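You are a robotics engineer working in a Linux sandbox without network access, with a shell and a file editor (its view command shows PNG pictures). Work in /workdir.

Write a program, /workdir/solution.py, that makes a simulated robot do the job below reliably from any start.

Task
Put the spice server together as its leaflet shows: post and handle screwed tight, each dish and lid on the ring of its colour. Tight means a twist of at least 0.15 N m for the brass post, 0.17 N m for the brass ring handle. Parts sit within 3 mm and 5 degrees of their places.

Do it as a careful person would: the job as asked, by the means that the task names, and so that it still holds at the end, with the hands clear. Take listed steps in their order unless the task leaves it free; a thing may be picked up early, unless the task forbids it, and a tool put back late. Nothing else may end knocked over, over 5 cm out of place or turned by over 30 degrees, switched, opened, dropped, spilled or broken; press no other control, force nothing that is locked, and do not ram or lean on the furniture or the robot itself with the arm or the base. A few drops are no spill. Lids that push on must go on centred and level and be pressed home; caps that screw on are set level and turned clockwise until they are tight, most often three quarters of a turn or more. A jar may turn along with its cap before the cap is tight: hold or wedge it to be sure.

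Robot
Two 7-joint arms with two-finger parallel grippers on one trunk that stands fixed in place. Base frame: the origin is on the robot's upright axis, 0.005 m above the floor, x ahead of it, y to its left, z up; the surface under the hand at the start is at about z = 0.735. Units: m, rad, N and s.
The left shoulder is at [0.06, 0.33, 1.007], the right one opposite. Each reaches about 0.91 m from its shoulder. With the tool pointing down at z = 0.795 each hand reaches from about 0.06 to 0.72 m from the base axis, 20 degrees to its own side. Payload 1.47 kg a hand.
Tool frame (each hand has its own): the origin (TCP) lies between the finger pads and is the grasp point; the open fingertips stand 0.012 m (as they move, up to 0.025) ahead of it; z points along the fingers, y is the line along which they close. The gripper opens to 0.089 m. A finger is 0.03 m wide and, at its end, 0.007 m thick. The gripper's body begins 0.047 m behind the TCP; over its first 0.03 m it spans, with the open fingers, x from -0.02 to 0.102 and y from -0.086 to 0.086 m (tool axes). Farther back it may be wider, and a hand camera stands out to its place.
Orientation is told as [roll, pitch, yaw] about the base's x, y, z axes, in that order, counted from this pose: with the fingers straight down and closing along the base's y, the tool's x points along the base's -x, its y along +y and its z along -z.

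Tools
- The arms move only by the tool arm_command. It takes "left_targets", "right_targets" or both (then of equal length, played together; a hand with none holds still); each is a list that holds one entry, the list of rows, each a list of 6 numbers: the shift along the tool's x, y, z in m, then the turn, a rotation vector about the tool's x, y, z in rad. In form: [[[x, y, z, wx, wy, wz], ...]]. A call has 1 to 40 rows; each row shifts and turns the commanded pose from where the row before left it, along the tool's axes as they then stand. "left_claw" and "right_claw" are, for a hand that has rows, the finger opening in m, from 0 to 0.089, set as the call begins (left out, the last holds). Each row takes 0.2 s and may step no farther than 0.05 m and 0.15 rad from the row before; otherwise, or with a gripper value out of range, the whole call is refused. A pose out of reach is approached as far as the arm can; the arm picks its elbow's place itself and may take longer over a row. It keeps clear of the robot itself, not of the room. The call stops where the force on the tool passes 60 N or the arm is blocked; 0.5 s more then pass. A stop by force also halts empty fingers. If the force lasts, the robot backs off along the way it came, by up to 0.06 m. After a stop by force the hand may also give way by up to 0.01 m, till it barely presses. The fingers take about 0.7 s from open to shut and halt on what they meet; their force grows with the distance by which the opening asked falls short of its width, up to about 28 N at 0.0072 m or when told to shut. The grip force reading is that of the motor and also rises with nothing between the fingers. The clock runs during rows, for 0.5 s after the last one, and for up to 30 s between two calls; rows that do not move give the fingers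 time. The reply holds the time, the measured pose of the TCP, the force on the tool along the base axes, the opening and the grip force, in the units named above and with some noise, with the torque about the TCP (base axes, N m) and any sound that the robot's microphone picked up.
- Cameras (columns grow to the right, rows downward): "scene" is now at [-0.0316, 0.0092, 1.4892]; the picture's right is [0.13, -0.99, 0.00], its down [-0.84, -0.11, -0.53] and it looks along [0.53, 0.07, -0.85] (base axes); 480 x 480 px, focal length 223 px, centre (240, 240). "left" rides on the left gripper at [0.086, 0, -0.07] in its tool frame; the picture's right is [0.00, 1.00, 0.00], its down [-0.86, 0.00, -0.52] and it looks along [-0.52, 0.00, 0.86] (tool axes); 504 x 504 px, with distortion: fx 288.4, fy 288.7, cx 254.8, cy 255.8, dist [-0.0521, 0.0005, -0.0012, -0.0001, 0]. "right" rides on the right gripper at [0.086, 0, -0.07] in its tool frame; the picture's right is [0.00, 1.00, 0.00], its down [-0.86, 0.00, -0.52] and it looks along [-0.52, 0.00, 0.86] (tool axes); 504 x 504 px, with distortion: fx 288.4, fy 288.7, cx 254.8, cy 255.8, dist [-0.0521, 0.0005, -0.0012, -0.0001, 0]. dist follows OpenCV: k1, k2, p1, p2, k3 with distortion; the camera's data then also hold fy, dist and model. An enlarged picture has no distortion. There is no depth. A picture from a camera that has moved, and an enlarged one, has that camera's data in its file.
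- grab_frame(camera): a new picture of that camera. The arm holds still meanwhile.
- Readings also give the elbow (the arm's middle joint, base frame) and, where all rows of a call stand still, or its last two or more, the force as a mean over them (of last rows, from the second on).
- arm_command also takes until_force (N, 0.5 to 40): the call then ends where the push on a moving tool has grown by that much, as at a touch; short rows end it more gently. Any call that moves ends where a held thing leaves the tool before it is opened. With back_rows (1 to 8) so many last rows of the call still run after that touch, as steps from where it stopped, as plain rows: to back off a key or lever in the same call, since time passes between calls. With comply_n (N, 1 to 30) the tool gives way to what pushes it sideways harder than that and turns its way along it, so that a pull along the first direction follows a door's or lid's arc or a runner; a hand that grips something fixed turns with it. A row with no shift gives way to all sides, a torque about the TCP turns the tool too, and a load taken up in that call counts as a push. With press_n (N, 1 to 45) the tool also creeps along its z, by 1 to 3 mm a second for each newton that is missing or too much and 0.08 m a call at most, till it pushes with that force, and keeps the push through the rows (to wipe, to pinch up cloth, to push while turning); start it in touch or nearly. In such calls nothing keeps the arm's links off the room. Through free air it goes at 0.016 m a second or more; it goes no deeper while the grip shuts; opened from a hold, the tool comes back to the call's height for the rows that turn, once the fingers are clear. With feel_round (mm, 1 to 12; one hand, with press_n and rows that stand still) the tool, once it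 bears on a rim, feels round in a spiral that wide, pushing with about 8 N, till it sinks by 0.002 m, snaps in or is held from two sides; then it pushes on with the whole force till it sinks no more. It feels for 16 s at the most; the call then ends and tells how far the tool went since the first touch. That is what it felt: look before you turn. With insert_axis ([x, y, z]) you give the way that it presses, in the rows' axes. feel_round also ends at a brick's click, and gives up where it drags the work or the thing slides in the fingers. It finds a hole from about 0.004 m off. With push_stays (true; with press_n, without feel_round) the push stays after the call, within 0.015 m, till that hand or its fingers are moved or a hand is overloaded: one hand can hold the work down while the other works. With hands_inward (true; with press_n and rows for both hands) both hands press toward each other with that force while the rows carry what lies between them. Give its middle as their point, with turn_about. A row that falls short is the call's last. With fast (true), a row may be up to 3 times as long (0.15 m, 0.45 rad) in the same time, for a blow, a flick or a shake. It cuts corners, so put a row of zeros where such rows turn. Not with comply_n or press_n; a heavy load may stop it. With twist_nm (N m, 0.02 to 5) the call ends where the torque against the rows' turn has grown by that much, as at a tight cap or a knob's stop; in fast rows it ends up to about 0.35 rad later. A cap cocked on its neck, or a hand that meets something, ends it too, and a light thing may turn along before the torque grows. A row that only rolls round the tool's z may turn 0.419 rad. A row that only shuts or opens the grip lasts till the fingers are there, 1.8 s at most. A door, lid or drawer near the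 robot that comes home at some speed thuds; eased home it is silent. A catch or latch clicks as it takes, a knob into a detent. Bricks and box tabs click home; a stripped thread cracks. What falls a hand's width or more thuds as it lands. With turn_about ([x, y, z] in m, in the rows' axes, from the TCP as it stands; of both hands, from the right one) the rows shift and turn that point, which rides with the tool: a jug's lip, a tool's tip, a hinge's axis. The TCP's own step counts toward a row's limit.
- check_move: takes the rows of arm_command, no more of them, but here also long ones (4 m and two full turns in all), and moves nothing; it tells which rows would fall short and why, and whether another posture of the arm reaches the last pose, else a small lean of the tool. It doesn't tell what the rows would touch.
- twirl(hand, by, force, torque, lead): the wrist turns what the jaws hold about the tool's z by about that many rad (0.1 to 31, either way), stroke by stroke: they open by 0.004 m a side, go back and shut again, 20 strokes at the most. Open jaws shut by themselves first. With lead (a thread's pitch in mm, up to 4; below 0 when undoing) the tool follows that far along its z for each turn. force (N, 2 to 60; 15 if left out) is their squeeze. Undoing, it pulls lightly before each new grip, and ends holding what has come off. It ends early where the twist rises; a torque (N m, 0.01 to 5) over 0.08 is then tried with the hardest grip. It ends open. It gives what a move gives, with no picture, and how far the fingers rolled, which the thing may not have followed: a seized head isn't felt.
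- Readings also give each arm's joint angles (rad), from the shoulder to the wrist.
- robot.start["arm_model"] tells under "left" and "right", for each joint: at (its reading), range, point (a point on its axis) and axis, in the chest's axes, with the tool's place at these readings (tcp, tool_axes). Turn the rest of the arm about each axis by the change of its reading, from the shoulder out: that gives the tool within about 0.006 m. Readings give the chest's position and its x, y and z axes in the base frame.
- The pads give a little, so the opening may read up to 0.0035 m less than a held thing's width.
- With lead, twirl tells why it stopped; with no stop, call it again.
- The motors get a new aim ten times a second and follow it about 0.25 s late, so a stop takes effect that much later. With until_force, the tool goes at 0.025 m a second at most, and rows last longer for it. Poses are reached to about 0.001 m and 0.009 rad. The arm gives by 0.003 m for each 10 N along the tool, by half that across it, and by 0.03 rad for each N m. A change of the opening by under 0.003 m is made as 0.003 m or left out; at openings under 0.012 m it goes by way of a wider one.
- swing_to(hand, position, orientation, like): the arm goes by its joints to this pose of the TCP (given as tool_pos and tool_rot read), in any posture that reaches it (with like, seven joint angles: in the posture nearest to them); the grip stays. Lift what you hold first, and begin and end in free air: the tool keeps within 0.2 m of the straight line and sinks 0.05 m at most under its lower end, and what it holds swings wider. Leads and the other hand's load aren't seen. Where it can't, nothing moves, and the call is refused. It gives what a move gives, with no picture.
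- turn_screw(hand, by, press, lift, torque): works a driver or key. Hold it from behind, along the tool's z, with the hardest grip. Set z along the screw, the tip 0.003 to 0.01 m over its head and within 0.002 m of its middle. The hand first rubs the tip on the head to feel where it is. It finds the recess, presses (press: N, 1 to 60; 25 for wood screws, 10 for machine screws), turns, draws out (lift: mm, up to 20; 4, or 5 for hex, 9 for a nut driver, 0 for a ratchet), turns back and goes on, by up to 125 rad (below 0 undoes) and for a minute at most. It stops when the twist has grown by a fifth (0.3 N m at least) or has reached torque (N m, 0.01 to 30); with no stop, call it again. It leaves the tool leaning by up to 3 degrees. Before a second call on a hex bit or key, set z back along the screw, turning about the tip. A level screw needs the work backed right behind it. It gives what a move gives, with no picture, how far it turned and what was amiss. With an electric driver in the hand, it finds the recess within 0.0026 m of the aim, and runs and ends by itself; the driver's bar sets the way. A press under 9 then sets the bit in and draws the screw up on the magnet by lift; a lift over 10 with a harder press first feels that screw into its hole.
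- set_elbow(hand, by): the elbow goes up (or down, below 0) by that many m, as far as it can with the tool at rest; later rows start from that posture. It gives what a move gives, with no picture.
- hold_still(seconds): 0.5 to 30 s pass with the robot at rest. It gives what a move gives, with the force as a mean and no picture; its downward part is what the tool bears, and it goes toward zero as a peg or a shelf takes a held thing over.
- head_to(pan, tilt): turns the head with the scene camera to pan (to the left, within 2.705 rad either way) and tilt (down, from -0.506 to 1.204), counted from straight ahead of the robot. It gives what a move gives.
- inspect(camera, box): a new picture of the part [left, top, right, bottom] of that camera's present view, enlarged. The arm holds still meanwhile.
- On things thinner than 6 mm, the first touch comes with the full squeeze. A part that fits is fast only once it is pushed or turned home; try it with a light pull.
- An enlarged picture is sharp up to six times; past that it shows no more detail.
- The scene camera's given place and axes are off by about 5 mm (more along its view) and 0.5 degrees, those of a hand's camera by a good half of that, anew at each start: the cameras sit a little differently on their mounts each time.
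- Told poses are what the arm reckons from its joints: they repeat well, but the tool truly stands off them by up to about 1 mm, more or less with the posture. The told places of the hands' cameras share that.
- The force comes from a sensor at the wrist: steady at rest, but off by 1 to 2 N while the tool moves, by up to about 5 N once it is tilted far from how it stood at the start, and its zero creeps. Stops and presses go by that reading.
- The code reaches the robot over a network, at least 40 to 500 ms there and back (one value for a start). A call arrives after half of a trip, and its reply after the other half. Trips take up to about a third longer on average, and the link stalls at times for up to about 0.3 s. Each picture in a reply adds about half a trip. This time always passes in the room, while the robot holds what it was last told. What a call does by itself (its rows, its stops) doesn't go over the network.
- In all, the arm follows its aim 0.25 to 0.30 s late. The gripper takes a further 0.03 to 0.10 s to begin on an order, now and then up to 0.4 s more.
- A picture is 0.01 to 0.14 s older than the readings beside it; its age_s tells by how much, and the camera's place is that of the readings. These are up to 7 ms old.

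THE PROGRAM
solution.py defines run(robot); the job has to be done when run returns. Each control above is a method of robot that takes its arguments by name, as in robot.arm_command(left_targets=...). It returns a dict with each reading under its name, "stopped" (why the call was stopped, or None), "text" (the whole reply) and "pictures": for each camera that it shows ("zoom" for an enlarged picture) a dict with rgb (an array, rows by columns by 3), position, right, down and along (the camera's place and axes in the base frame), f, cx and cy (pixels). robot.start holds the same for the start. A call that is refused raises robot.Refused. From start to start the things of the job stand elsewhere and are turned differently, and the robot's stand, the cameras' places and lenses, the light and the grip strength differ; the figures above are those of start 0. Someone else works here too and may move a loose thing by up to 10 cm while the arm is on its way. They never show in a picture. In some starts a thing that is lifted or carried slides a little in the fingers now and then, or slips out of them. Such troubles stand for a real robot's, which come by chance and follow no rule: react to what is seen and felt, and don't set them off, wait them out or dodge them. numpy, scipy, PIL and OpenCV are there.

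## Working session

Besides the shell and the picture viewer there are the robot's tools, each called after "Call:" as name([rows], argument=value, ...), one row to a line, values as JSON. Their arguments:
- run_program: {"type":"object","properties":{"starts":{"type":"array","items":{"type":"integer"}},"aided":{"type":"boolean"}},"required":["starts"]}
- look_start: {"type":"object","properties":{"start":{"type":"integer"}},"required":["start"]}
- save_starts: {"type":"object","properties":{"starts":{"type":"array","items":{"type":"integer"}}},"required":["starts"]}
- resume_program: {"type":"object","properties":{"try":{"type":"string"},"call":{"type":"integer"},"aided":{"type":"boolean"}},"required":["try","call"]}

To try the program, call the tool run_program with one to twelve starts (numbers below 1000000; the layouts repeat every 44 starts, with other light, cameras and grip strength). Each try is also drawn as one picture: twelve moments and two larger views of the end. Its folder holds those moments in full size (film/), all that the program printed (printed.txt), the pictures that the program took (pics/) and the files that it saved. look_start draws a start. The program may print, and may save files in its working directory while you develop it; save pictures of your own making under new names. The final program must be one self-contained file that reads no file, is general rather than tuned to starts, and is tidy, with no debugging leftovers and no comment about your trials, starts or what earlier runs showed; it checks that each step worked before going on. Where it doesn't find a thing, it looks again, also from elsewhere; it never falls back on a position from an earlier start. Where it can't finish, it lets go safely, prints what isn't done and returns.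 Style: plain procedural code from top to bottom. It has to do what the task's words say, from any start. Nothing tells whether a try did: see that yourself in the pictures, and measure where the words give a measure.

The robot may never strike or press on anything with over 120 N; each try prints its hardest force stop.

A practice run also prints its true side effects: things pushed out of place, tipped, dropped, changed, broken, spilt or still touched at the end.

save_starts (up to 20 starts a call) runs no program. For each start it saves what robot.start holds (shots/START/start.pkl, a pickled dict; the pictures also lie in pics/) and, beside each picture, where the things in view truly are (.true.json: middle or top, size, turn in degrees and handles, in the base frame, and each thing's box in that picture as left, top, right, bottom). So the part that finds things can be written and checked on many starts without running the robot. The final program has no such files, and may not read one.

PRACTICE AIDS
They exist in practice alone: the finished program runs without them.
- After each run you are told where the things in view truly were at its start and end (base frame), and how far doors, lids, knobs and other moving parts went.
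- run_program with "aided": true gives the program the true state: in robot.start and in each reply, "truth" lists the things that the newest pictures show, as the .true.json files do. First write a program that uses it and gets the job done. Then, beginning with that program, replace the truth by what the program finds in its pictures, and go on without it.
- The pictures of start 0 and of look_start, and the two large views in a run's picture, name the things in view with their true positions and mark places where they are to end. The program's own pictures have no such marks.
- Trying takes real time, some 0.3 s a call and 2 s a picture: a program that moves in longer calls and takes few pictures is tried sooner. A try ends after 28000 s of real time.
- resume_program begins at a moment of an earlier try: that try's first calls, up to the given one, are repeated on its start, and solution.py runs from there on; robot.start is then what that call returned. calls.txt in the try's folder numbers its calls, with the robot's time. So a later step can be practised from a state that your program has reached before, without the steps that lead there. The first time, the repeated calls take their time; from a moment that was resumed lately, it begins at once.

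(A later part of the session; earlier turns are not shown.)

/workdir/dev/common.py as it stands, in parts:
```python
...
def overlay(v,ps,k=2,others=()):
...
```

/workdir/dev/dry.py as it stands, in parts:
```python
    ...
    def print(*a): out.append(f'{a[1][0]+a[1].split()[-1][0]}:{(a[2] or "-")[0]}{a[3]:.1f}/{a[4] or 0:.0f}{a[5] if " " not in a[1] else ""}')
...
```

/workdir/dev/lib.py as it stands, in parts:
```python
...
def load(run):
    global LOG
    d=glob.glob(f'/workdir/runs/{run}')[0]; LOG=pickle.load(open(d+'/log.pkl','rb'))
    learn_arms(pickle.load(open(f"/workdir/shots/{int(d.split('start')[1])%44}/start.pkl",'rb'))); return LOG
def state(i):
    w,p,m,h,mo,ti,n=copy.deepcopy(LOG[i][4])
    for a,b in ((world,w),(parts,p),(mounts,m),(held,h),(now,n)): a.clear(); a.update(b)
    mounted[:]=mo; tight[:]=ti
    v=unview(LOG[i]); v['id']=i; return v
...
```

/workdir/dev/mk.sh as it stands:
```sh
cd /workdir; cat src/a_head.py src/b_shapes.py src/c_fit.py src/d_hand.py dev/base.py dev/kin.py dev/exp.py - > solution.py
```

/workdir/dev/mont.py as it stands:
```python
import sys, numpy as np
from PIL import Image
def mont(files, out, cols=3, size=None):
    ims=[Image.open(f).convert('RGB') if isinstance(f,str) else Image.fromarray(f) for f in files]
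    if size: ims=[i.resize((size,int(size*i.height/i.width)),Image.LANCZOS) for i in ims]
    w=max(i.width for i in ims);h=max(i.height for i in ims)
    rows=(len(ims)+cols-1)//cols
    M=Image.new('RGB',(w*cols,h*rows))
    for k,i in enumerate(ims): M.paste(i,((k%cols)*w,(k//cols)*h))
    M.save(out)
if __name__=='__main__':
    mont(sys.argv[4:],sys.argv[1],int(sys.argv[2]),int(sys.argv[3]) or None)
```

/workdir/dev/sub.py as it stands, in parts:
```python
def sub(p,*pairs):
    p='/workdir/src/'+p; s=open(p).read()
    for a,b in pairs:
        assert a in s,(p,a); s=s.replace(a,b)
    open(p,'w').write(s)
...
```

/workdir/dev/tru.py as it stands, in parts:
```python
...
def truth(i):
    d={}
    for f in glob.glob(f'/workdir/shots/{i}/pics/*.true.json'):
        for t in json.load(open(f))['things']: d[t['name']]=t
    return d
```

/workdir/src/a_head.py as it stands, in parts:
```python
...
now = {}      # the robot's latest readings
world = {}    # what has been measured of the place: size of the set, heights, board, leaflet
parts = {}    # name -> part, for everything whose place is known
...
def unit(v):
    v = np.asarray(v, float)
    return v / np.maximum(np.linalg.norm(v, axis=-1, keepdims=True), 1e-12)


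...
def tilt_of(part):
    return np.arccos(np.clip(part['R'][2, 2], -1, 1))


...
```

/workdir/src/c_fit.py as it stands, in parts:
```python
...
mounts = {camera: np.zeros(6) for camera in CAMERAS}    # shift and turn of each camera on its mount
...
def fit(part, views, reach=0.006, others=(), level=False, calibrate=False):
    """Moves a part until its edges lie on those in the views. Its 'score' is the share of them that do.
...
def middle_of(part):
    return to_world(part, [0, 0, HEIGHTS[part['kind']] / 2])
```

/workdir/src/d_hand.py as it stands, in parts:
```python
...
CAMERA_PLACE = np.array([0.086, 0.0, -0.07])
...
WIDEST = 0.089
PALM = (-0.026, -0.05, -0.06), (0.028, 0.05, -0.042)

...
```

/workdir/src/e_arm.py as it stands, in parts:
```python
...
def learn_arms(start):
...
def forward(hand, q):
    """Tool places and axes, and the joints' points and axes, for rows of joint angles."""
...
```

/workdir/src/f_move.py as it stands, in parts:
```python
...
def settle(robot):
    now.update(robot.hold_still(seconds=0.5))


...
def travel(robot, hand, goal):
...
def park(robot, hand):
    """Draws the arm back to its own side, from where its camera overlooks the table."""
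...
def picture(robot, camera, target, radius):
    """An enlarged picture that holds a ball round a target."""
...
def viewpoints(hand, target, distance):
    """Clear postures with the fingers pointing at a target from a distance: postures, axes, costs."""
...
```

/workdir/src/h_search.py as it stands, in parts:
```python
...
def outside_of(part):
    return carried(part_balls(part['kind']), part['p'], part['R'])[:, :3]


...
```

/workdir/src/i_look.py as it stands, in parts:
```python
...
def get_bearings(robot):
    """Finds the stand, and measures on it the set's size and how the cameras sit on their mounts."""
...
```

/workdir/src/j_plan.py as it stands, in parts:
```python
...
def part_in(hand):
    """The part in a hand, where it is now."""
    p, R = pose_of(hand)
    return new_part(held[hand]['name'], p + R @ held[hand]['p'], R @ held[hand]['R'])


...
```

```bash
cd /workdir && cat src/k_carry.py src/l_screw.py src/m_run.py dev/logpics.py dev/lib.py dev/mk2.sh dev/sub.py
```

```text
# ---------------------------------------------------------------- picking up and setting down

def close_up(robot, hand, part):
    return picture(robot, hand, middle_of(part), 0.075 if part['kind'] == 'post' else 0.05)


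def rise(robot, hand, height):
    move_freely(robot, hand, pose_of(hand)[0] + height * UP, step=0.008)


def lower(robot, hand, p, step=0.002):
    """Goes to a place until the tool meets something; tells how far above that place it ended."""
    move(robot, hand, p, step=step, until_force=4)
    return pose_of(hand)[0][2] - p[2]


def check_hold(hand):
    if not -0.005 < width_of(hand) - held[hand]['shut'] < 0.003:
        raise Trouble(f"the {held[hand]['name']} is not in the fingers as it should be")


def pick_up(robot, hand, grip, hover):
    name = grip['name']
    park(robot, other_hand(hand))
    set_fingers(robot, hand, grip['open'])
    travel(robot, hand, hover)
    views = []
    for height in (0.025, 0.016):
        settle(robot)
        views.append(close_up(robot, hand, parts[name]))
        parts[name] = refit(name, parts[name], views[-1:], 0.008)
        parts[name] = refit(name, parts[name], views, 0.002)
        p, R = tool_for(grip, parts[name]['p'], parts[name]['R'])
        p[2] += np.clip(0.001 - floor_gap(hand, grip, p, R), 0, 0.0015)
        if floor_gap(hand, grip, p, R) < -0.0005 or clearance(hand, carried(hand_balls(grip['open']), p, R), [name], False) < 0:
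            raise Trouble(f'there is no room for this grip on the {name}')
        move_freely(robot, hand, np.append(p[:2], pose_of(hand)[0][2]), R)
        if lower(robot, hand, p + height * UP, 0.005) > 0.004:
            raise Trouble(f'the hand met something over the {name}')
    short = lower(robot, hand, p)
    if short > 0.003:
        raise Trouble(f'the hand met something beside the {name}')
    if now['stopped']:
        rise(robot, hand, 0.0005 + max(0, fingertip(grip['shut']) - fingertip(grip['open'])))
    set_fingers(robot, hand, 0)
    held[hand] = dict(grip)
    note_grip(hand, parts.pop(name))
    check_hold(hand)
    rise(robot, hand, HOVER)
    sight_load(robot, hand, 0.008)


def sight_load(robot, hand, reach):
    """Measures how the part sits in the fingers."""
    settle(robot)
    check_hold(hand)
    part = part_in(hand)
    note_grip(hand, refit(held[hand]['name'], part, [close_up(robot, hand, part)], reach))


def tied(views, part):
    """The views, each shifted to agree with a part that was fitted in it."""
    return [dict(view, told=view['told'] - slip, slack=0.00015) if share > 0.2 else view
            for view, slip, share in zip(views, part['slips'], part['shares'])]


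def sight_seat(robot, hand):
    """Measures the held part against its seat, with all cameras; tells the seat's place."""
    settle(robot)
    check_hold(hand)
    name, part = held[hand]['name'], part_in(hand)
    views = [picture(robot, camera, part['p'], 0.07 if camera == hand else 0.13) for camera in CAMERAS]
    move_stand(refit('stand', parts['stand'], views, 0.005, True, [part]))
    views, seat, base = tied(views, parts['stand']), seat_of(name)[0], base_of(name)
    if base != 'stand':
        parts[base] = refit(base, dict(parts[base], p=seat_of(base)[0], R=np.eye(3)), views, 0.003, True, [part])
        views, seat = tied(views, parts[base]), seat + parts[base]['p'] - seat_of(base)[0]
    note_grip(hand, refit(name, part, views, 0.006))
    return seat


def hover_over(robot, hand, goals, variety):
    """Carries the held part over the easiest of its goals, and tells the part's pose there."""
    q, cost, places, axes = plan_placing(hand, held[hand], part_in(hand)['R'], goals)
    cost = cost + 0.04 * abs(q - joints_of(hand)).sum(1) + variety * chance.random(len(q))
    if not np.isfinite(cost.min()):
        raise Trouble(f"the {held[hand]['name']} can't be set down from this grip")
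    k = np.argmin(cost)
    travel(robot, hand, q[k])
    return places[k], axes[k]


def release(robot, hand):
    part, grip = part_in(hand), held.pop(hand)
    parts[grip['name']] = part
    set_fingers(robot, hand, max(grip['open'], width_of(hand) + 0.005))
    rise(robot, hand, HOVER)


def put_on_board(robot, hand):
    p, R = hover_over(robot, hand, board_goals(held[hand]['name']), 0)
    lower(robot, hand, tool_for(held[hand], p, R)[0] - 0.007 * UP)
    release(robot, hand)


def line_up(robot, hand, height):
    """Holds the part upright over its seat, by eye; tells the seat's place."""
    for _ in range(5):
        seat, part = sight_seat(robot, hand), part_in(hand)
        off = part['p'] - seat - height * UP
        p, R = tool_for(held[hand], seat + height * UP, shortest_turn(part['R'][:, 2], UP) @ part['R'])
        print('   line up', np.round(off * 1e3, 1), round(np.degrees(tilt_of(part)), 1))
        if off[2] > 0.004:
            move_freely(robot, hand, p + off[2] * UP, R, 0.006)
            lower(robot, hand, p, 0.005)
            continue
        move_freely(robot, hand, p, R, 0.003)
        if length(off[:2]) < 0.0012 and tilt_of(part) < 0.025:
            return seat
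    raise Trouble(f"the {held[hand]['name']} does not stay over its seat")


def put_in_seat(robot, hand, variety):
    name = held[hand]['name']
    seat, entry = seat_of(name)
    hover_over(robot, hand, [(seat, 0, 0)], variety)
    deep_enough = entry - 0.002 if name in THREADS else 0.002
    for _ in range(3):
        seat = line_up(robot, hand, entry + 0.005)
        lower(robot, hand, pose_of(hand)[0] - (entry + 0.007) * UP, 0.0015)
        print('   lowered', np.round((part_in(hand)['p'] - seat) * 1e3, 1), now['stopped'])
        if part_in(hand)['p'][2] - seat[2] > deep_enough:
            command(robot, hand, np.zeros((2, 6)), press_n=8, feel_round=3, insert_axis=(-UP @ pose_of(hand)[1]).tolist())
            print('   felt', np.round((part_in(hand)['p'] - seat) * 1e3, 1), now['text'][:300])
        sight_load(robot, hand, 0.004)
        off = part_in(hand)['p'] - seat
        print('   seated', np.round(off * 1e3, 1), round(np.degrees(tilt_of(part_in(hand))), 1))
        if off[2] < deep_enough and tilt_of(part_in(hand)) < 0.07:
            break
        rise(robot, hand, entry + 0.006 - off[2])
    else:
        raise Trouble(f'the {name} does not go into its seat')
    release(robot, hand)
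    settle(robot)
    parts[name] = refit(name, parts[name], [close_up(robot, hand, parts[name])], 0.005)
    print('   released', np.round((parts[name]['p'] - seat_of(name)[0]) * 1e3, 1), round(np.degrees(tilt_of(parts[name])), 1))
    if not in_place(name, 0.0028):
        raise Trouble(f'the {name} does not sit right')
    mounted.append(name)


def mount(robot, name, variety):
    """Brings a part to its seat; by way of the open board where no one grip serves at both ends."""
    if name not in parts:
        raise Trouble(f'the {name} is not to be seen')
    for _ in range(3):
        plan = plan_transfer(name, [(seat_of(name)[0], 0, 0)], variety)
        if plan:
            pick_up(robot, *plan)
            put_in_seat(robot, plan[0], variety)
            return
        plan = plan_transfer(name, board_goals(name), variety)
        if not plan:
            raise Trouble(f'there is no room to grip the {name}')
        pick_up(robot, *plan)
        put_on_board(robot, plan[0])
    raise Trouble(f"the {name}'s seat is out of reach")


# ---------------------------------------------------------------- screwing

QUARTER = np.pi / 2
TURNING_GRIPS = {'post': (83, 25.6), 'handle': (33, 38.2)}    # height and greatest width in mm


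def turning_pose(name, start, angle):
    """The tool's pose, with the fingers round a screwed part, at an angle clockwise from its start axes."""
    height, width = TURNING_GRIPS[name]
    R = spin(-UP, angle) @ start
    return parts[name]['p'] + height * world['mm'] * UP - (fingertip(width * world['mm']) - 0.010) * R[..., 2], R


def plan_strokes(name):
    """The hand, its axes and its hover postures for the longest stroke round a part; leaning if reach is short."""
    angles = np.arange(-52, 53) * np.pi / 60
    balls = hand_balls(TURNING_GRIPS[name][1] * world['mm'] + 0.014)
    best, most = None, QUARTER
    for lean, hand in product((0, 0.1, 0.2, 0.3, 0.45, 0.6), HANDS):
        if most > np.pi and lean:
            break
        away = heading(bearing(parts[name]['p'] - arms[hand]['point'][0]))
        rolls = (0, np.pi) if lean else np.arange(24) * np.pi / 12
        p, R = turning_pose(name, np.array([aimed(np.sin(lean) * away - np.cos(lean) * UP, roll) for roll in rolls]), 0)
        middles, strain = postures(hand, p + 0.045 * UP, R)
        k = np.argmin(strain + abs(middles[:, 6]))
        if not np.isfinite(strain[k]):
            continue
        p, R = turning_pose(name, R[k], angles)
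        high, miss = inverse(hand, middles[k] + np.outer(angles, np.eye(7)[6]) * roll_sense(hand), p + 0.045 * UP, R)
        fine = ((miss < 3e-4) & (high[:, 3] > 0.6) & (clearance(hand, carried(balls, p, R), ['post', name]) > 0.012)
                & (clearance(hand, arm_balls(hand, high)) > 0.02))
        run = np.flatnonzero(fine & (np.cumsum(~fine) == np.cumsum(~fine)[len(fine) // 2]))
        merit = np.ptp(angles[run]) - 0.2 * lean - 0.02 * strain[k] if len(run) else 0
        if merit > most:
            best, most = (hand, R[run[0]], angles[run] - angles[run[0]], high[run]), merit
    if best is None:
        raise Trouble(f'the {name} is too far away to be turned')
    return best


def turn(robot, hand, name, angle, pace, pitch=0.0, **options):
    """Turns the tool clockwise round a part's axis, following its thread; tells why it stopped early, if it did."""
    p, R = pose_of(hand)
    count = int(np.clip(np.ceil(abs(angle) / pace), 1, 40))
    step = angle / count
    arm = p - parts[name]['p']
    shift = spin(-UP, step) @ arm - arm - UP * pitch * step / (2 * np.pi)
    stop = command(robot, hand, [[*shift @ R, *(-step * UP) @ R]] * count, **options)
    print('     turn', round(angle, 2), options, stop, np.round(now[hand + '_wrist_torque'], 3), np.round(now[hand + '_contact_force'], 1), width_of(hand), np.round(pose_of(hand)[0] * 1e3, 1), joints_of(hand)[6])
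    return stop


def angle_reached(hand, start, limit):
    """How far the tool has turned clockwise from its start axes, on a stroke of at most this angle."""
    turned = pose_of(hand)[1] @ start.T
    return (-bearing(turned[:, 0]) - limit / 2 + np.pi) % (2 * np.pi) - np.pi + limit / 2


def take_hold(robot, name, hand, start, angles, hovers):
    """Brings the open fingers round a part on its stud; tells the stroke's angle at which they stand."""
    park(robot, other_hand(hand))
    set_fingers(robot, hand, TURNING_GRIPS[name][1] * world['mm'] + 0.014)
    angle = 0 if name == 'post' else (bearing(start[:, 1]) - bearing(parts[name]['R'][:, 0])) % QUARTER
    travel(robot, hand, hovers[np.argmin(abs(angles - angle))])
    settle(robot)
    parts[name] = refit(name, parts[name], [close_up(robot, hand, parts[name])], 0.005)
    p, R = turning_pose(name, start, angle)
    move_freely(robot, hand, p + 0.042 * UP, R, 0.005)
    if lower(robot, hand, p, 0.004) > 0.003:
        raise Trouble(f'the hand met something over the {name}')
    return angle


def screw_tight(robot, name):
    """Turns a part stroke by stroke until it twice bears more than the twist asked for."""
    hand, start, angles, hovers = plan_strokes(name)
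    end = angles[-1] // QUARTER * QUARTER
    pitch, twist = THREADS[name][0] * world['mm'], THREADS[name][1]
    angle = take_hold(robot, name, hand, start, angles, hovers)
    print('  strokes', hand, angles[-1], np.arccos(-start[2, 2]))
    opening, turned, snug, borne = width_of(hand), 0, False, 0
    while borne < 2:
        if turned > 60:
            raise Trouble(f'the {name} does not get tight')
        set_fingers(robot, hand, 0)
        if width_of(hand) < 0.002:
            raise Trouble(f'the {name} is not between the fingers')
        if snug:
            stop = turn(robot, hand, name, min(end - angle, 0.8), 0.02, twist_nm=twist, press_n=8)
            borne = borne + 1 if stop else 0
        else:
            stop = turn(robot, hand, name, end - angle, 0.14, pitch, twist_nm=0.08)
        snug = bool(stop)
        reached = angle_reached(hand, start, end)
        parts[name]['p'] = parts[name]['p'] - UP * pitch * (reached - angle) / (2 * np.pi)
        parts[name]['p'][2] = max(parts[name]['p'][2], seat_of(name)[0][2] - 0.001)
        parts[name]['R'] = spin(-UP, reached - angle) @ parts[name]['R']
        turned += max(reached - angle, 1)
        print('    turned', round(turned, 2), round(reached - angle, 3), np.round((parts[name]['p'] - seat_of(name)[0]) * 1e3, 1))
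        set_fingers(robot, hand, opening)
        angle = (reached + 0.1) % QUARTER - 0.1
        if borne < 2:
            if reached - angle > 0.1 and turn(robot, hand, name, angle - reached, 0.145):
                raise Trouble(f'the open hand could not turn back round the {name}')
            move_freely(robot, hand, *turning_pose(name, start, angle), 0.003)
    rise(robot, hand, 0.045)
    settle(robot)
    parts[name] = refit(name, parts[name], [close_up(robot, hand, parts[name])], 0.005)
    print('   screwed', np.round((parts[name]['p'] - seat_of(name)[0]) * 1e3, 1))
    locate_stand([picture(robot, camera, middle_of(parts['stand']), 0.16) for camera in CAMERAS], 0.01)
    tight.append(name)


# ---------------------------------------------------------------- the job

def free_hands(robot):
    """Lays down what the hands hold and lifts them clear."""
    for hand in HANDS:
        settle(robot)
        if hand in held and width_of(hand) < 0.002:
            del held[hand]
        if hand not in held and width_of(hand) < 0.075:
            set_fingers(robot, hand, width_of(hand) + 0.004)
        if clearance(hand, carried(load_balls(hand), *pose_of(hand))) < 0.025:
            move(robot, hand, pose_of(hand)[0] + 0.05 * UP, step=0.008)
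        if hand in held:
            put_on_board(robot, hand)


def undone():
    return [name for name in ORDER if name not in (tight if name in THREADS else mounted)]


def run(robot):
    now.update(robot.start)
    learn_arms(robot.start)
    world.update(level=TABLE_MIDDLE[2], mm=0.001, surveyed=False)
    get_bearings(robot)
    failures = []
    while len(failures) < 3:
        name = None
        try:
            free_hands(robot)
            survey(robot)
            print('survey', now['time_s'], {n: round(float(p.get('sure', 0)), 2) for n, p in parts.items()}, mounted)
            if not undone():
                return
            for name in undone():
                print(name, now['time_s'])
                if name not in mounted:
                    mount(robot, name, failures.count(name))
                if name in THREADS:
                    screw_tight(robot, name)
        except Trouble as why:
            print(f'Trying again: {why}.')
            failures.append(name)
    print('Not done:', ', '.join(undone()))


import pickle, copy, time as _time
LOG=[]; STATES=[]
_mv=make_view
def make_view(picture,camera,solids):
    LOG.append((dict(picture,rgb=cv2.imencode('.png',picture['rgb'])[1]),camera,None,None,copy.deepcopy((world,parts,mounts,held,mounted,tight,{k:v for k,v in now.items() if k not in('pictures','text')}))))
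    v=_mv(picture,camera,solids); v['id']=len(LOG)-1; return v
_run=run
def run(robot):
    t=_time.time()
    try: _run(robot)
    finally:
        pickle.dump(LOG,open('log.pkl','wb')); print('real',round(_time.time()-t),'cpu',round(_time.process_time()),'pics',len(LOG))
import sys,glob,pickle,time
sys.path.insert(0,'/workdir/dev')
exec(''.join(open(f).read() for f in sorted(glob.glob('/workdir/src/[a-z]_*.py'))))
exec(open('/workdir/dev/common.py').read())
from tru import truth
def unview(e):
    return make_view(dict(e[0],rgb=cv2.imdecode(e[0]['rgb'],1)),e[1],robot_solids() if len(e)>4 else [])
def reset():
    world.clear(); parts.clear(); world.update(level=.75,mm=.001,surveyed=False); mounted.clear()
    for m in mounts.values(): m[:]=0
NAMES={'stand':'round cedar stand','post':'brass post','handle':'brass ring handle','yellow dish':'yellow paprika dish','green dish':'green cumin dish','blue dish':'blue salt dish','board':'grey wooden board',**{c+' lid':f'small {c} cone lid' for c in COLOURS}}
def true_fit(name,t,vs):
    fs=[]
    for tw in ([0] if t['tilt']<3 else np.arange(24)*np.pi/12 if name=='post' else np.arange(8)*np.pi/4):
        p=new_part(name,np.zeros(3),leaning(tw,np.radians(t['tilt']))); p['p']=t['centre']-middle_of(p); fs.append((likeness(p,vs,lattice(*[[-.003,0,.003]]*3,0)[:,:3]).max(),tw,p))
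    return max((fit(p,vs,.006) for _,_,p in sorted(fs)[-3:]),key=lambda f:f['score'])
ALL=[c+' '+k for k in('lid','dish') for c in COLOURS]+['post','handle']
import copy,re
def load(run):
    global LOG
    d=glob.glob(f'/workdir/runs/{run}')[0]; LOG=pickle.load(open(d+'/log.pkl','rb'))
    learn_arms(pickle.load(open(f"/workdir/shots/{int(d.split('start')[1])%44}/start.pkl",'rb'))); return LOG
def state(i):
    w,p,m,h,mo,ti,n=copy.deepcopy(LOG[i][4])
    for a,b in ((world,w),(parts,p),(mounts,m),(held,h),(now,n)): a.clear(); a.update(b)
    mounted[:]=mo; tight[:]=ti
    v=unview(LOG[i]); v['id']=i; return v
def axis_off(a,b): return round(float(np.degrees(np.arccos(min(1,a['R'][:,2]@b['R'][:,2])))),2)
cd /workdir; cat src/[a-z]_*.py dev/logpics.py - > solution.py
def sub(p,*pairs):
    p='/workdir/src/'+p; s=open(p).read()
    for a,b in pairs:
        assert a in s,(p,a); s=s.replace(a,b)
    open(p,'w').write(s)
def between(p,a,b,new):
    p='/workdir/src/'+p; s=open(p).read(); i=s.index(a); j=s.index(b,i) if b else len(s)
    open(p,'w').write(s[:i]+new+s[j:])
```

```bash
cd /workdir && cat dev/common.py dev/tru.py dev/meas5.py dev/dry.py; grep -v "turn \|turned" runs/019_start1/printed.txt | cut -c1-200 | tail -60
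```

```text
from mont import *
np.set_printoptions(precision=2,suppress=True,linewidth=150)
def overlay(v,ps,k=2,others=()):
    im=(cv2.cvtColor(v['lab'],cv2.COLOR_LAB2RGB).clip(0,1)**.8*255).astype('u1')
    im[v['range']<5]=im[v['range']<5]//2+np.array([50,0,50],'u1')
    im=cv2.resize(im,None,fx=k,fy=k,interpolation=cv2.INTER_CUBIC)
    for p in ps:
        e,_=edges_in_view(p,v,1.6,others,p.get('slip',0))
        for u,o in zip(e['pixel'],e['outer']): cv2.circle(im,tuple((((u+.5)*k-.5)*16).astype(int).tolist()),12,(255,0,255) if o else (0,255,255),-1,cv2.LINE_AA,4)
    return im
import json,glob
def truth(i):
    d={}
    for f in glob.glob(f'/workdir/shots/{i}/pics/*.true.json'):
        for t in json.load(open(f))['things']: d[t['name']]=t
    return d
exec(open('/workdir/dev/lib.py').read())
PROF={'dish':painted('clay',(0,0),(18,0),(18.7,.7,1))+painted('glaze',(18.7,9,1),(24,13),(27.5,18),(29,21.5,1),(29,28),(29,31),(28.2,32),(26.8,32),(26,31,1))+painted('spice',(25.8,21,1),(0,21)),
 'lid':painted('glaze',(0,0),(24,0),(25,5),(28.5,5.5),(28.5,8.5,1),(24,15,1),(16.5,24.5),(11,33),(6.5,41),(8.6,44),(8.6,53),(7.5,54),(0,54))}
def build():
    for k in PROF: SHAPES[k]=[lathe(PROF[k])]
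def refine(groups,nm,fixed):
    n=2*len(PROF[nm]);A=[];b=[];W=[];nv=sum(len(g['v']) for g in groups);k=0
    for gi,g_ in enumerate(groups):
        use(g_); part=g_['p']
        for v,sl in zip(g_['v'],part['slips']):
            e,_=edges_in_view(part,v,.8,(),sl); off,w=find_edges(v,part,e,.0012)
            l=to_part(part,e['at']); g=e['gradient']@part['R']
            row=np.zeros((len(l),n+3*nv+3*len(groups))); best=np.full(len(l),.05)
            body=SHAPES[nm][0]; rz=np.c_[np.hypot(l[:,0],l[:,1]),l[:,2]]
            grz=np.c_[(g[:,:2]*l[:,:2]).sum(1)/rz[:,0].clip(1e-6),g[:,2]]
            for i,(a,c) in enumerate(zip(body['corners'],body['corners'][1:])):
                t=np.clip((rz-a)@(c-a)/((c-a)@(c-a)),0,1); d=length(rz-a-t[:,None]*(c-a)); m=d<best; best[m]=-1
                j=2*i; row[m,j:j+2]=grz[m]*(1-t[m,None]); row[m,j+2:j+4]=grz[m]*t[m,None]
            row[:,n+3*k:n+3*k+3]=g; k+=1; row[:,n+3*nv+3*gi:n+3*nv+3*gi+3]=g
            A.append(row);b.append(off/world['mm']);W.append(w)
    A,b,W=map(np.concatenate,(A,b,W)); st=np.r_[np.full(n,3.),np.full(3*nv,30.),np.full(3*len(groups),.1)]
    for i,c in fixed: st[2*i+c]=1e9
    x=np.zeros(A.shape[1])
    for i in range(5):
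        t=W/(1+((b-A@x)/.4)**2)**2; x=np.linalg.solve((A.T*t)@A+np.diag(st),(A.T*t)@b)
    P=[[a+x[2*i]*(a>0),z+x[2*i+1],c,d] for i,(a,z,c,d) in enumerate(PROF[nm])]; P[0][1]=P[1][1]; P[-1][1]=P[-2][1]; PROF[nm]=P
    build()
def use(g):
    world['mm']=g['mm']
    for k in mounts: mounts[k][:]=g['m'][k]
build()
GS={'dish':[],'lid':[]}
for s in (7,42):
    reset()
    V=[unview(e) for e in pickle.load(open(f'runs/015_start{s}/log.pkl','rb'))]
    locate_stand(V[:3],.015,True); locate_stand(V[:11],.012,True)
    for name,vs in (('green dish',V[11:17]),('green lid',V[17:23])):
        t=truth(s)[NAMES[name]]; fs=[]
        for tw in ([0] if t['tilt']==0 else np.arange(12)*np.pi/6):
            p=new_part(name,np.zeros(3),leaning(tw,np.radians(t['tilt']))); p['p']=t['centre']-middle_of(p); fs.append(fit(p,vs,.005))
        GS[name[6:]].append(dict(p=max(fs,key=lambda f:f['score']),v=vs,mm=world['mm'],m={k:v.copy() for k,v in mounts.items()},t=t,level=world['level']))
ims=[]
for nm,fx in (('dish',[(9,1)]),('lid',[(11,1)])):
    for it in range(10):
        refine(GS[nm],nm,fx)
        for g in GS[nm]: use(g); g['p']=fit(g['p'],g['v'],.0015)
    print(nm,[(round(float(a),1),round(float(b),1)) for a,b,_,_ in PROF[nm]])
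    for g in GS[nm]:
        use(g); f=g['p']; print(f['score'],1e3*(middle_of(f)-g['t']['centre']),1e3*(f['p'][2]-g['level']),np.degrees(tilt_of(f)),abs(f['slips']).max()*1e3)
        print('  single',[np.round(1e3*((fit(f,[v],.003)['p']-f['p'])@unit(f['p']-v['told'])),1) for v in g['v']])
        ims.append(overlay(g['v'][0],[dict(f,slip=f['slips'][0])],2)[20:950,100:950])
mont(ims,'/tmp/m.png',2,640)
exec(open('/workdir/dev/lib.py').read())
def setup(s):
    reset(); tight.clear(); held.clear()
    st=pickle.load(open(f'/workdir/shots/{s}/start.pkl','rb')); now.update(st); learn_arms(st)
    T={}
    for k in (132,88,44,0): T.update(truth(s+k))
    t=T[NAMES['stand']]; world.update(mm=t['size'][0]/200,level=t['foot_top_z'][0],surveyed=True)
    parts['stand']=dict(kind='stand',p=np.array([*t['centre'][:2],world['level']]),R=spin(UP,np.radians(t['yaw']+30)))
    t=T[NAMES['board']]; R=spin(UP,np.radians(t['yaw']+90)); b=world['board']=dict(p=np.array([*t['centre'][:2],world['level']]),R=R,half=np.array(t['size'][1::-1])/2)
    t=T.get('spice server leaflet')
    if t: y=np.radians(t['yaw']+90); world['leaflet']=dict(p=np.array([*t['centre'][:2],world['level']])-.093*heading(y),R=leaning(y+np.pi,np.radians(70)))
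    else: world['leaflet']=dict(p=b['p']+R[:,0]*(b['half'][0]+.07),R=leaning(bearing(R[:,0])+np.pi,np.radians(70)))
    rng=np.random.default_rng(s)
    for n in ORDER:
        t=T.get(NAMES[n])
        if not t: continue
        c=np.array(t['centre']); k=np.argmax(on_board(c)); tw=bearing(R[:,0])+[0,np.pi,np.pi/2,-np.pi/2][k] if ' ' in n else np.radians(t['yaw'])-np.pi/2
        p=new_part(n,np.zeros(3),leaning(tw,np.radians(t['tilt']))); p['p']=c-middle_of(p); parts[n]=p
    for h in HANDS: park(None,h)
def put(h,q):
    p,R,_,_=forward(h,q[None]); now[h+'_tool_pos']=p[0]; now[h+'_tool_rot']=Rotation.from_matrix(R[0]@FINGERS_DOWN).as_euler('xyz'); now[h+'_joint angles']=q
_travel=travel
def travel(r,h,q): put(h,q)
def set_fingers(r,h,w): now[h+"_width"]=w
if __name__=='__main__':
  _p=print
  for s in map(int,sys.argv[1:]):
    setup(s); out=[]; t=time.time()
    def print(*a): out.append(f'{a[1][0]+a[1].split()[-1][0]}:{(a[2] or "-")[0]}{a[3]:.1f}/{a[4] or 0:.0f}{a[5] if " " not in a[1] else ""}')
    for n in ORDER:
        if n in parts:
            if not plan_transfer(n,[(seat_of(n)[0],0,0)],0): plan_transfer(n,board_goals(n),0)
        parts[n]=new_part(n,seat_of(n)[0],np.eye(3))
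    _p(s,round(time.time()-t),*out,flush=True)
survey 58.5 {'stand': 0.0, 'blue dish': 0.44, 'blue lid': 0.53, 'green dish': 0.5, 'green lid': 0.67, 'yellow dish': 0.57, 'yellow lid': 0.77, 'handle': 0.76, 'post': 0.82} []
post 58.5
  plan post left 0.97 78.0 (24, 38)
    refit post 0.91 0.95 1.0 [-1.4 -0.9 -0.8] 0.3 17
    refit post 0.9 0.95 1.0 [-0. -0. -0.] 0.0 17
    refit post 0.88 0.94 1.0 [0.2 0.2 0.1] 0.1 18
    refit post 0.89 0.94 2.0 [-0.1 -0.1 -0.1] 0.0 18
    refit post 0.95 0.88 0.69 [0.7 0.9 0.8] 0.5 19
REFUSED left [0.62 0.23 0.01 2.17 0.32 0.78 1.29] [-0.06  0.71  0.    1.64  1.08  1.74 -2.45] [[0.54119654 0.13186262 0.90093102]] it found no way there; nothing moved
    refit stand 0.86 0.89 1.99 [-1.  -1.1  0.8] 0.0 22
    refit post 0.88 0.97 2.13 [-0.6 -0.3 -0. ] 0.0 22
   line up [ 0.4  1.1 44.1] 0.2
    refit stand 0.85 0.9 1.74 [-0.  0. -0.] 0.1 25
    refit post 0.79 0.96 2.08 [-0.2  0.2  0. ] 0.1 25
   line up [ 0.  -0.4 -0.4] 0.5
   lowered [-0.2  0.7  4. ] stopped in row 11 (left hand): the force on the tool changed by as much as was asked; the commanded pose now lies on the row's line, as far along as the tool got
    refit post 0.82 0.86 0.73 [ 0.4 -1.4  0.7] 1.1 26
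   seated [ 0.2 -0.8  4.6] 1.3
    refit post 0.78 0.97 0.69 [ 0.1  0.6 -0.3] 1.0 27
   released [ 0.4 -0.2  4.3] 0.4
    refit post 0.6 0.88 1.0 [0.7 0.1 0.3] 0.7 28
  strokes left 5.445427266222309 0.0
    refit post 0.79 0.9 1.0 [-0.3 -1.7 -0.8] 1.2 29
   screwed [ 0.8 -1.8 -0.7]
handle 263.0
  plan handle left 4.26 -52.0 (22, 36)
    refit handle 0.99 1.0 1.0 [-1.6  1.  -2.4] 8.0 33
    refit handle 0.99 1.0 1.0 [ 0. -0.  0.] 0.1 33
    refit handle 0.96 0.99 0.8 [ 0.3 -0.   0.6] 0.9 34
    refit handle 0.97 0.99 1.8 [-0.1  0.  -0.2] 0.6 34
    refit handle 0.0 0.0 0.0 [0. 0. 0.] 0.0 35
Trying again: the handle is not where it was.
survey 311.6 {'stand': 0.0, 'post': 0.0, 'handle': 0.73, 'yellow dish': 0.54, 'green dish': 0.49, 'blue dish': 0.44, 'yellow lid': 0.77, 'green lid': 0.68, 'blue lid': 0.53} ['post']
handle 311.6
  plan handle left 3.88 -52.0 (22, 36)
    refit handle 0.92 0.98 1.0 [-0.9 -0.  -5.5] 3.2 42
    refit handle 0.92 0.98 1.0 [ 0. -0.  0.] 0.1 42
Trying again: there is no room for this grip on the handle.
survey 335.6 {'stand': 0.0, 'post': 0.0, 'yellow dish': 0.57, 'green dish': 0.53, 'blue dish': 0.42, 'yellow lid': 0.79, 'green lid': 0.67, 'blue lid': 0.52, 'handle': 0.75} ['post']
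handle 335.6
  plan handle left 4.37 -52.0 (22, 36)
    refit handle 0.91 0.99 1.0 [-1.2  0.  -5.2] 2.7 49
    refit handle 0.92 0.99 1.0 [-0.   0.  -0.1] 0.1 49
Trying again: there is no room for this grip on the handle.
Not done: handle, yellow dish, green dish, blue dish, yellow lid, green lid, blue lid
real 391 cpu 40 pics 50
```

```bash
cd /workdir && ls runs/015_start7 runs/019_start1 | head -30; python3 - <<'E'
import sys; sys.path.insert(0,'dev')
from tru import truth
for s in range(44):
    T=truth(s)
    try:
        D=T['round cedar stand']['size'][0]; h=T['brass ring handle']; p=T['brass post']
        print(s,D,[round(x/D*200,1) for x in h['size']],h['tilt'],[round(x/D*200,1) for x in p['size']],p['tilt'],end=' | ' if s%2==0 else '\n')
    except KeyError as e: print(s,e)
E
```

```text
runs/015_start7:
calls.txt
film
film.png
log.pkl
pics
printed.txt
solution.py

runs/019_start1:
calls.txt
film
film.png
log.pkl
pics
printed.txt
solution.py
0 0.215 [40.0, 24.2, 51.2] 87 [27.9, 27.9, 107.0] 91 | 1 0.188 [39.4, 24.5, 51.1] 104 [27.7, 27.7, 107.4] 91
2 0.198 [39.4, 24.2, 50.5] 104 [28.3, 28.3, 107.1] 91 | 3 0.186 [39.8, 23.7, 50.5] 104 [28.0, 28.0, 107.5] 91
4 0.205 [40.0, 24.4, 50.7] 104 [28.3, 28.3, 106.3] 98 | 5 0.195 [40.0, 23.6, 51.3] 104 [27.7, 27.7, 106.7] 91
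6 0.198 [39.4, 24.2, 50.5] 104 [28.3, 28.3, 107.1] 91 | 7 0.199 [40.2, 24.1, 51.3] 114 [28.1, 28.1, 107.5] 91
8 0.192 [39.6, 24.0, 51.0] 104 [28.1, 28.1, 107.3] 91 | 9 0.185 [40.0, 23.8, 50.8] 105 [28.1, 28.1, 107.0] 91
10 0.186 [39.8, 23.7, 50.5] 104 [28.0, 28.0, 106.5] 91 | 11 0.198 [39.4, 24.2, 50.5] 104 [28.3, 28.3, 107.1] 91
12 0.193 [39.4, 23.8, 50.8] 104 [28.0, 28.0, 106.7] 98 | 13 0.206 [39.8, 24.3, 50.5] 104 [28.2, 28.2, 106.8] 91
14 0.202 [39.6, 23.8, 50.5] 104 [27.7, 27.7, 106.9] 91 | 15 0.203 [39.4, 23.6, 51.2] 104 [27.6, 27.6, 107.4] 84
16 0.212 [39.6, 23.6, 50.9] 86 [28.3, 28.3, 106.6] 91 | 17 0.215 [40.0, 24.2, 51.2] 104 [27.9, 27.9, 107.0] 91
18 0.2 [40.0, 24.0, 51.0] 104 [28.0, 28.0, 107.0] 91 | 19 0.201 [39.8, 23.9, 50.7] 104 [27.9, 27.9, 106.5] 86
20 0.207 [39.6, 24.2, 51.2] 109 [28.0, 28.0, 107.2] 91 | 21 0.187 [39.6, 23.5, 51.3] 104 [27.8, 27.8, 107.0] 91
22 0.207 [39.6, 24.2, 51.2] 104 [28.0, 28.0, 107.2] 82 | 23 0.188 [39.4, 24.5, 51.1] 104 [27.7, 27.7, 106.4] 81
24 0.211 [39.8, 23.7, 51.2] 104 [28.4, 28.4, 107.1] 91 | 25 0.188 [40.4, 24.5, 51.1] 97 [27.7, 27.7, 107.4] 91
26 0.191 [39.8, 24.1, 51.3] 104 [28.3, 28.3, 106.8] 83 | 27 0.205 [40.0, 24.4, 50.7] 104 [28.3, 28.3, 106.3] 82
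28 0.186 [39.8, 23.7, 50.5] 104 [28.0, 28.0, 107.5] 91 | 29 0.205 [40.0, 24.4, 50.7] 110 [28.3, 28.3, 107.3] 91
30 0.197 [39.6, 24.4, 50.8] 104 [28.4, 28.4, 106.6] 83 | 31 0.201 [39.8, 23.9, 50.7] 104 [27.9, 27.9, 107.5] 91
32 0.187 [39.6, 23.5, 51.3] 104 [27.8, 27.8, 107.0] 91 | 33 0.199 [40.2, 24.1, 51.3] 104 [28.1, 28.1, 107.5] 91
34 0.188 [39.4, 24.5, 51.1] 104 [27.7, 27.7, 106.4] 81 | 35 0.215 [40.0, 24.2, 51.2] 104 [27.9, 27.9, 107.0] 79
36 0.196 [39.8, 24.5, 51.0] 110 [27.6, 27.6, 107.1] 91 | 37 0.194 [40.2, 23.7, 50.5] 104 [27.8, 27.8, 107.2] 91
38 0.195 [40.0, 23.6, 51.3] 104 [27.7, 27.7, 106.7] 91 | 39 0.188 [39.4, 24.5, 51.1] 104 [27.7, 27.7, 107.4] 91
40 0.211 [39.8, 23.7, 51.2] 104 [28.4, 28.4, 107.1] 91 | 41 0.2 [40.0, 24.0, 51.0] 104 [28.0, 28.0, 107.0] 91
42 0.205 [40.0, 24.4, 50.7] 104 [28.3, 28.3, 107.3] 99 | 43 0.202 [39.6, 23.8, 50.5] 104 [27.7, 27.7, 106.9] 91
```

```bash
cd /workdir && cat > /tmp/a.py <<'E'
exec(open('/workdir/dev/lib.py').read())
load('019_start1'); ims=[]
for i in (33,34,42,35):
    v=state(i)
    p=parts.get('handle') or part_in('left')
    if i==35:
        v['range'][:]=10
    f=fit(p,[v],.006); print(f['score'],world['mm'],f['p'],np.degrees(tilt_of(f)),(outside_of(f)[:,2].min()-world['level'])*1e3)
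    ims.append(overlay(v,[f],2))
mont(ims,'/tmp/m.png',2,600)
E
python3 /tmp/a.py
```

```text
0.9817073170731707 0.0009350043989514995 [0.34 0.28 0.76] 103.5113220385535 -3.631180962347491
0.9694656488549618 0.0009350043989514995 [0.35 0.28 0.76] 103.51320088513609 -2.9927756782768267
0.9161676646706587 0.0009350043989514995 [0.41 0.25 0.75] 102.1279417569476 -6.211728918266046
0.7190286689838696 0.0009350043989514995 [0.35 0.28 0.82] 104.05935568993146 57.371597069299064
```

View /tmp/m.png

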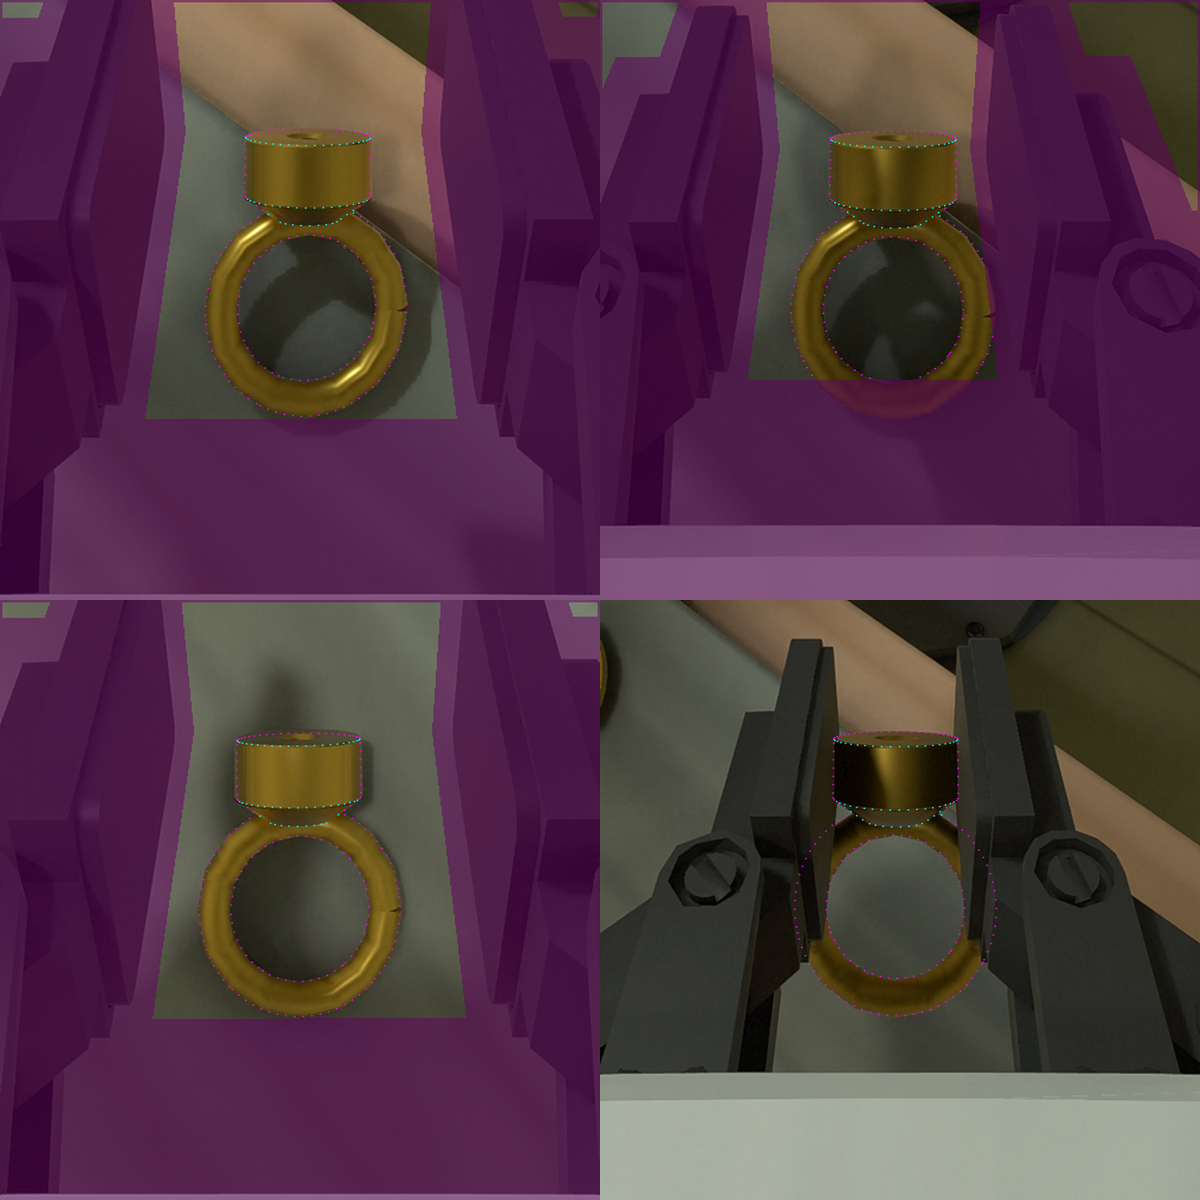

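```bash
cd /workdir && tail -32 runs/015_start7/solution.py
```

```text
    views = list(wide)
    for hand in HANDS:
        views += close_views(robot, hand)
        park(robot, hand)
    locate_stand(views, 0.012, calibrate=True)
    measure_board(wide)
    measure_leaflet(wide)


import pickle
LOG=[]
_mv=make_view
def make_view(picture,camera,tool=None,width=None):
    LOG.append((dict(picture,rgb=cv2.imencode('.png',picture['rgb'])[1]),camera,tool,width)); v=_mv(picture,camera,tool,width); v['id']=len(LOG)-1; return v
def run(robot):
    now.update(robot.start); learn_arms(robot.start)
    world.update(level=.75,mm=.001,surveyed=False)
    T={t['name']:t for t in robot.start['truth']}
    try:
        get_bearings(robot)
        print('stand',middle_of(parts['stand'])-T['round cedar stand']['centre'],world['mm'],T['round cedar stand']['size'],parts['stand']['score'],now['time_s'])
        print({k:np.round(v*1e3,1) for k,v in mounts.items()})
        for hand,name,col,kind in (('left','green cumin dish','green','dish'),('right','small green cone lid','green','lid')):
            c=np.array(T[name]['centre']); seen=[]
            for i in range(6):
                q,R,cost=viewpoints(hand,c,.17)
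                p=forward(hand,q)[0]; d=unit(p+R@CAMERA_PLACE-c)
                k=np.argmin(.2*cost+1.0*d[:,2]*(1 if i!=3 else -1)+(3*np.max(d@np.array(seen).T,1) if seen else 0))
                seen.append(d[k]); travel(robot,hand,q[k]); settle(robot); picture(robot,hand,c,.045)
            park(robot,hand)
    finally:
        pickle.dump(LOG,open('log.pkl','wb'))
```

```bash
cd /workdir && python3 - <<'E'
exec(open('dev/sub.py').read())
sub('d_hand.py',("PALM = (-0.026, -0.05, -0.06), (0.028, 0.05, -0.042)","PALM = (-0.024, -0.05, -0.06), (0.024, 0.05, -0.0465)"))
E
cat > dev/x_meas.py <<'E'
def _run(robot):
    now.update(robot.start); learn_arms(robot.start)
    world.update(level=.75,mm=.001,surveyed=False)
    T={t['name']:t for t in robot.start['truth']}
    get_bearings(robot)
    print('stand',middle_of(parts['stand'])-T['round cedar stand']['centre'],world['mm'],T['round cedar stand']['size'],parts['stand']['score'],now['time_s'])
    print({k:np.round(v*1e3,1) for k,v in mounts.items()})
    for name,r in (('brass ring handle',.04),('brass post',.065)):
        c=np.array(T[name]['centre']); seen=[]; hand='left' if c[1]>0 else 'right'
        for i in range(6):
            q,R,cost=viewpoints(hand,c,.14)
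            p=forward(hand,q)[0]; d=unit(p+R@CAMERA_PLACE-c)
            k=np.argmin(.2*cost+1.0*d[:,2]*(1 if i!=3 else -1)+(3*np.max(d@np.array(seen).T,1) if seen else 0))
            seen.append(d[k]); travel(robot,hand,q[k]); settle(robot); picture(robot,hand,c,r)
        park(robot,hand)
E
sh dev/mk2.sh < dev/x_meas.py
```

```text
(no output)
```

Call:
run_program(starts=[1,17], aided=true)

```text
start 1: the program ran to its end; ended at 113 s after 76 calls; force stops 0; side effects: none; picture: runs/020_start1/film.png
truly, at the start (base frame, m): round cedar stand middle [0.535, 0.117, 0.761], turned -97.0 degrees; blue salt dish middle [0.55, 0.354, 0.76], turned -87.0 degrees; small blue cone lid middle [0.556, -0.145, 0.77], turned 20.0 degrees; green cumin dish middle [0.67, 0.344, 0.76], turned 27.0 degrees; small green cone lid middle [0.407, -0.122, 0.77], turned 138.0 degrees; yellow paprika dish middle [0.421, 0.393, 0.76], turned -129.0 degrees; small yellow cone lid middle [0.384, 0.161, 0.77], turned 50.0 degrees; brass post middle [0.408, -0.001, 0.758], turned 50.0 degrees; brass ring handle middle [0.366, 0.291, 0.753], turned 119.0 degrees; grey wooden board middle [0.493, 0.123, 0.739], turned -97.0 degrees
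truly, at the end (base frame, m): round cedar stand middle [0.535, 0.117, 0.761], turned -97.0 degrees; blue salt dish middle [0.55, 0.354, 0.76], turned -87.0 degrees; small blue cone lid middle [0.556, -0.145, 0.77], turned 20.0 degrees; green cumin dish middle [0.67, 0.344, 0.76], turned 27.0 degrees; small green cone lid middle [0.407, -0.122, 0.77], turned 138.0 degrees; yellow paprika dish middle [0.421, 0.393, 0.76], turned -129.0 degrees; small yellow cone lid middle [0.384, 0.161, 0.77], turned 50.0 degrees; brass post middle [0.408, -0.001, 0.758], turned 50.0 degrees; brass ring handle middle [0.366, 0.291, 0.753], turned 119.0 degrees; grey wooden board middle [0.493, 0.123, 0.739], turned -97.0 degrees
stand [-2.98814739e-04  8.80483345e-06  3.35620287e-04] 0.0009350725673164347 [0.188, 0.188, 0.032] 0.8442433995105613 52.2
{'left': array([ 1.6,  1.5, -2.1,  2.1, -3.5,  2.8]), 'right': array([-0.3, -2. , -2. , -2. ,  0.2, -2.8]), 'scene': array([-1.8,  0.2,  0.9, -0.6, -7.3, -0.7])}
real 104 cpu 6 pics 23

start 17: the program ran to its end; ended at 122 s after 76 calls; force stops 0; side effects: none; picture: runs/020_start17/film.png
truly, at the start (base frame, m): round cedar stand middle [0.542, 0.001, 0.76], turned -14.0 degrees; blue salt dish middle [0.493, 0.273, 0.759], turned -134.0 degrees; small blue cone lid middle [0.363, -0.076, 0.771], turned 177.0 degrees; green cumin dish middle [0.62, 0.194, 0.759], turned -50.0 degrees; small green cone lid middle [0.45, -0.219, 0.771], turned 93.0 degrees; yellow paprika dish middle [0.423, 0.181, 0.759], turned -35.0 degrees; small yellow cone lid middle [0.337, -0.198, 0.771], turned -138.0 degrees; brass post middle [0.338, 0.131, 0.757], turned -169.0 degrees; brass ring handle middle [0.503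, 0.183, 0.751], turned 44.0 degrees; red napkin middle [0.731, -0.295, 0.755], its own corners [[0.78, -0.204, 0.732], [0.709, -0.265, 0.731], [0.716, -0.408, 0.731], [0.786, -0.256, 0.731]], 17% lying open; crank knob middle [0.602, -0.468, 0.747], turned -91.0 degrees; grey wooden board middle [0.469, 0.023, 0.736], turned -91.0 degrees; hopper cover middle [0.707, -0.465, 0.74], turned -91.0 degrees; mill drawer middle [0.603, -0.563, 0.749], turned -91.0 degrees; grinding ring middle [0.726, -0.565, 0.74], turned -91.0 degrees
truly, at the end (base frame, m): round cedar stand middle [0.542, 0.001, 0.76], turned -14.0 degrees; blue salt dish middle [0.493, 0.273, 0.759], turned -134.0 degrees; small blue cone lid middle [0.363, -0.076, 0.771], turned 177.0 degrees; green cumin dish middle [0.62, 0.194, 0.759], turned -50.0 degrees; small green cone lid middle [0.45, -0.219, 0.771], turned 93.0 degrees; yellow paprika dish middle [0.423, 0.181, 0.759], turned -35.0 degrees; small yellow cone lid middle [0.337, -0.198, 0.771], turned -138.0 degrees; brass post middle [0.338, 0.131, 0.757], turned -169.0 degrees; brass ring handle middle [0.503, 0.183, 0.751], turned 44.0 degrees
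stand [0.00043459 0.00029154 0.00074004] 0.0010699733664608245 [0.215, 0.215, 0.036] 0.846652666246206 62.8
{'left': array([-2.7, -1.7, -1.2, -0.8, -6.1, -4.8]), 'right': array([ 0. , -0.8,  2.7,  0.1, -3. ,  2. ]), 'scene': array([ 0.1,  1. , -0. , -2.6,  0.4, -0.3])}
real 110 cpu 6 pics 23
```

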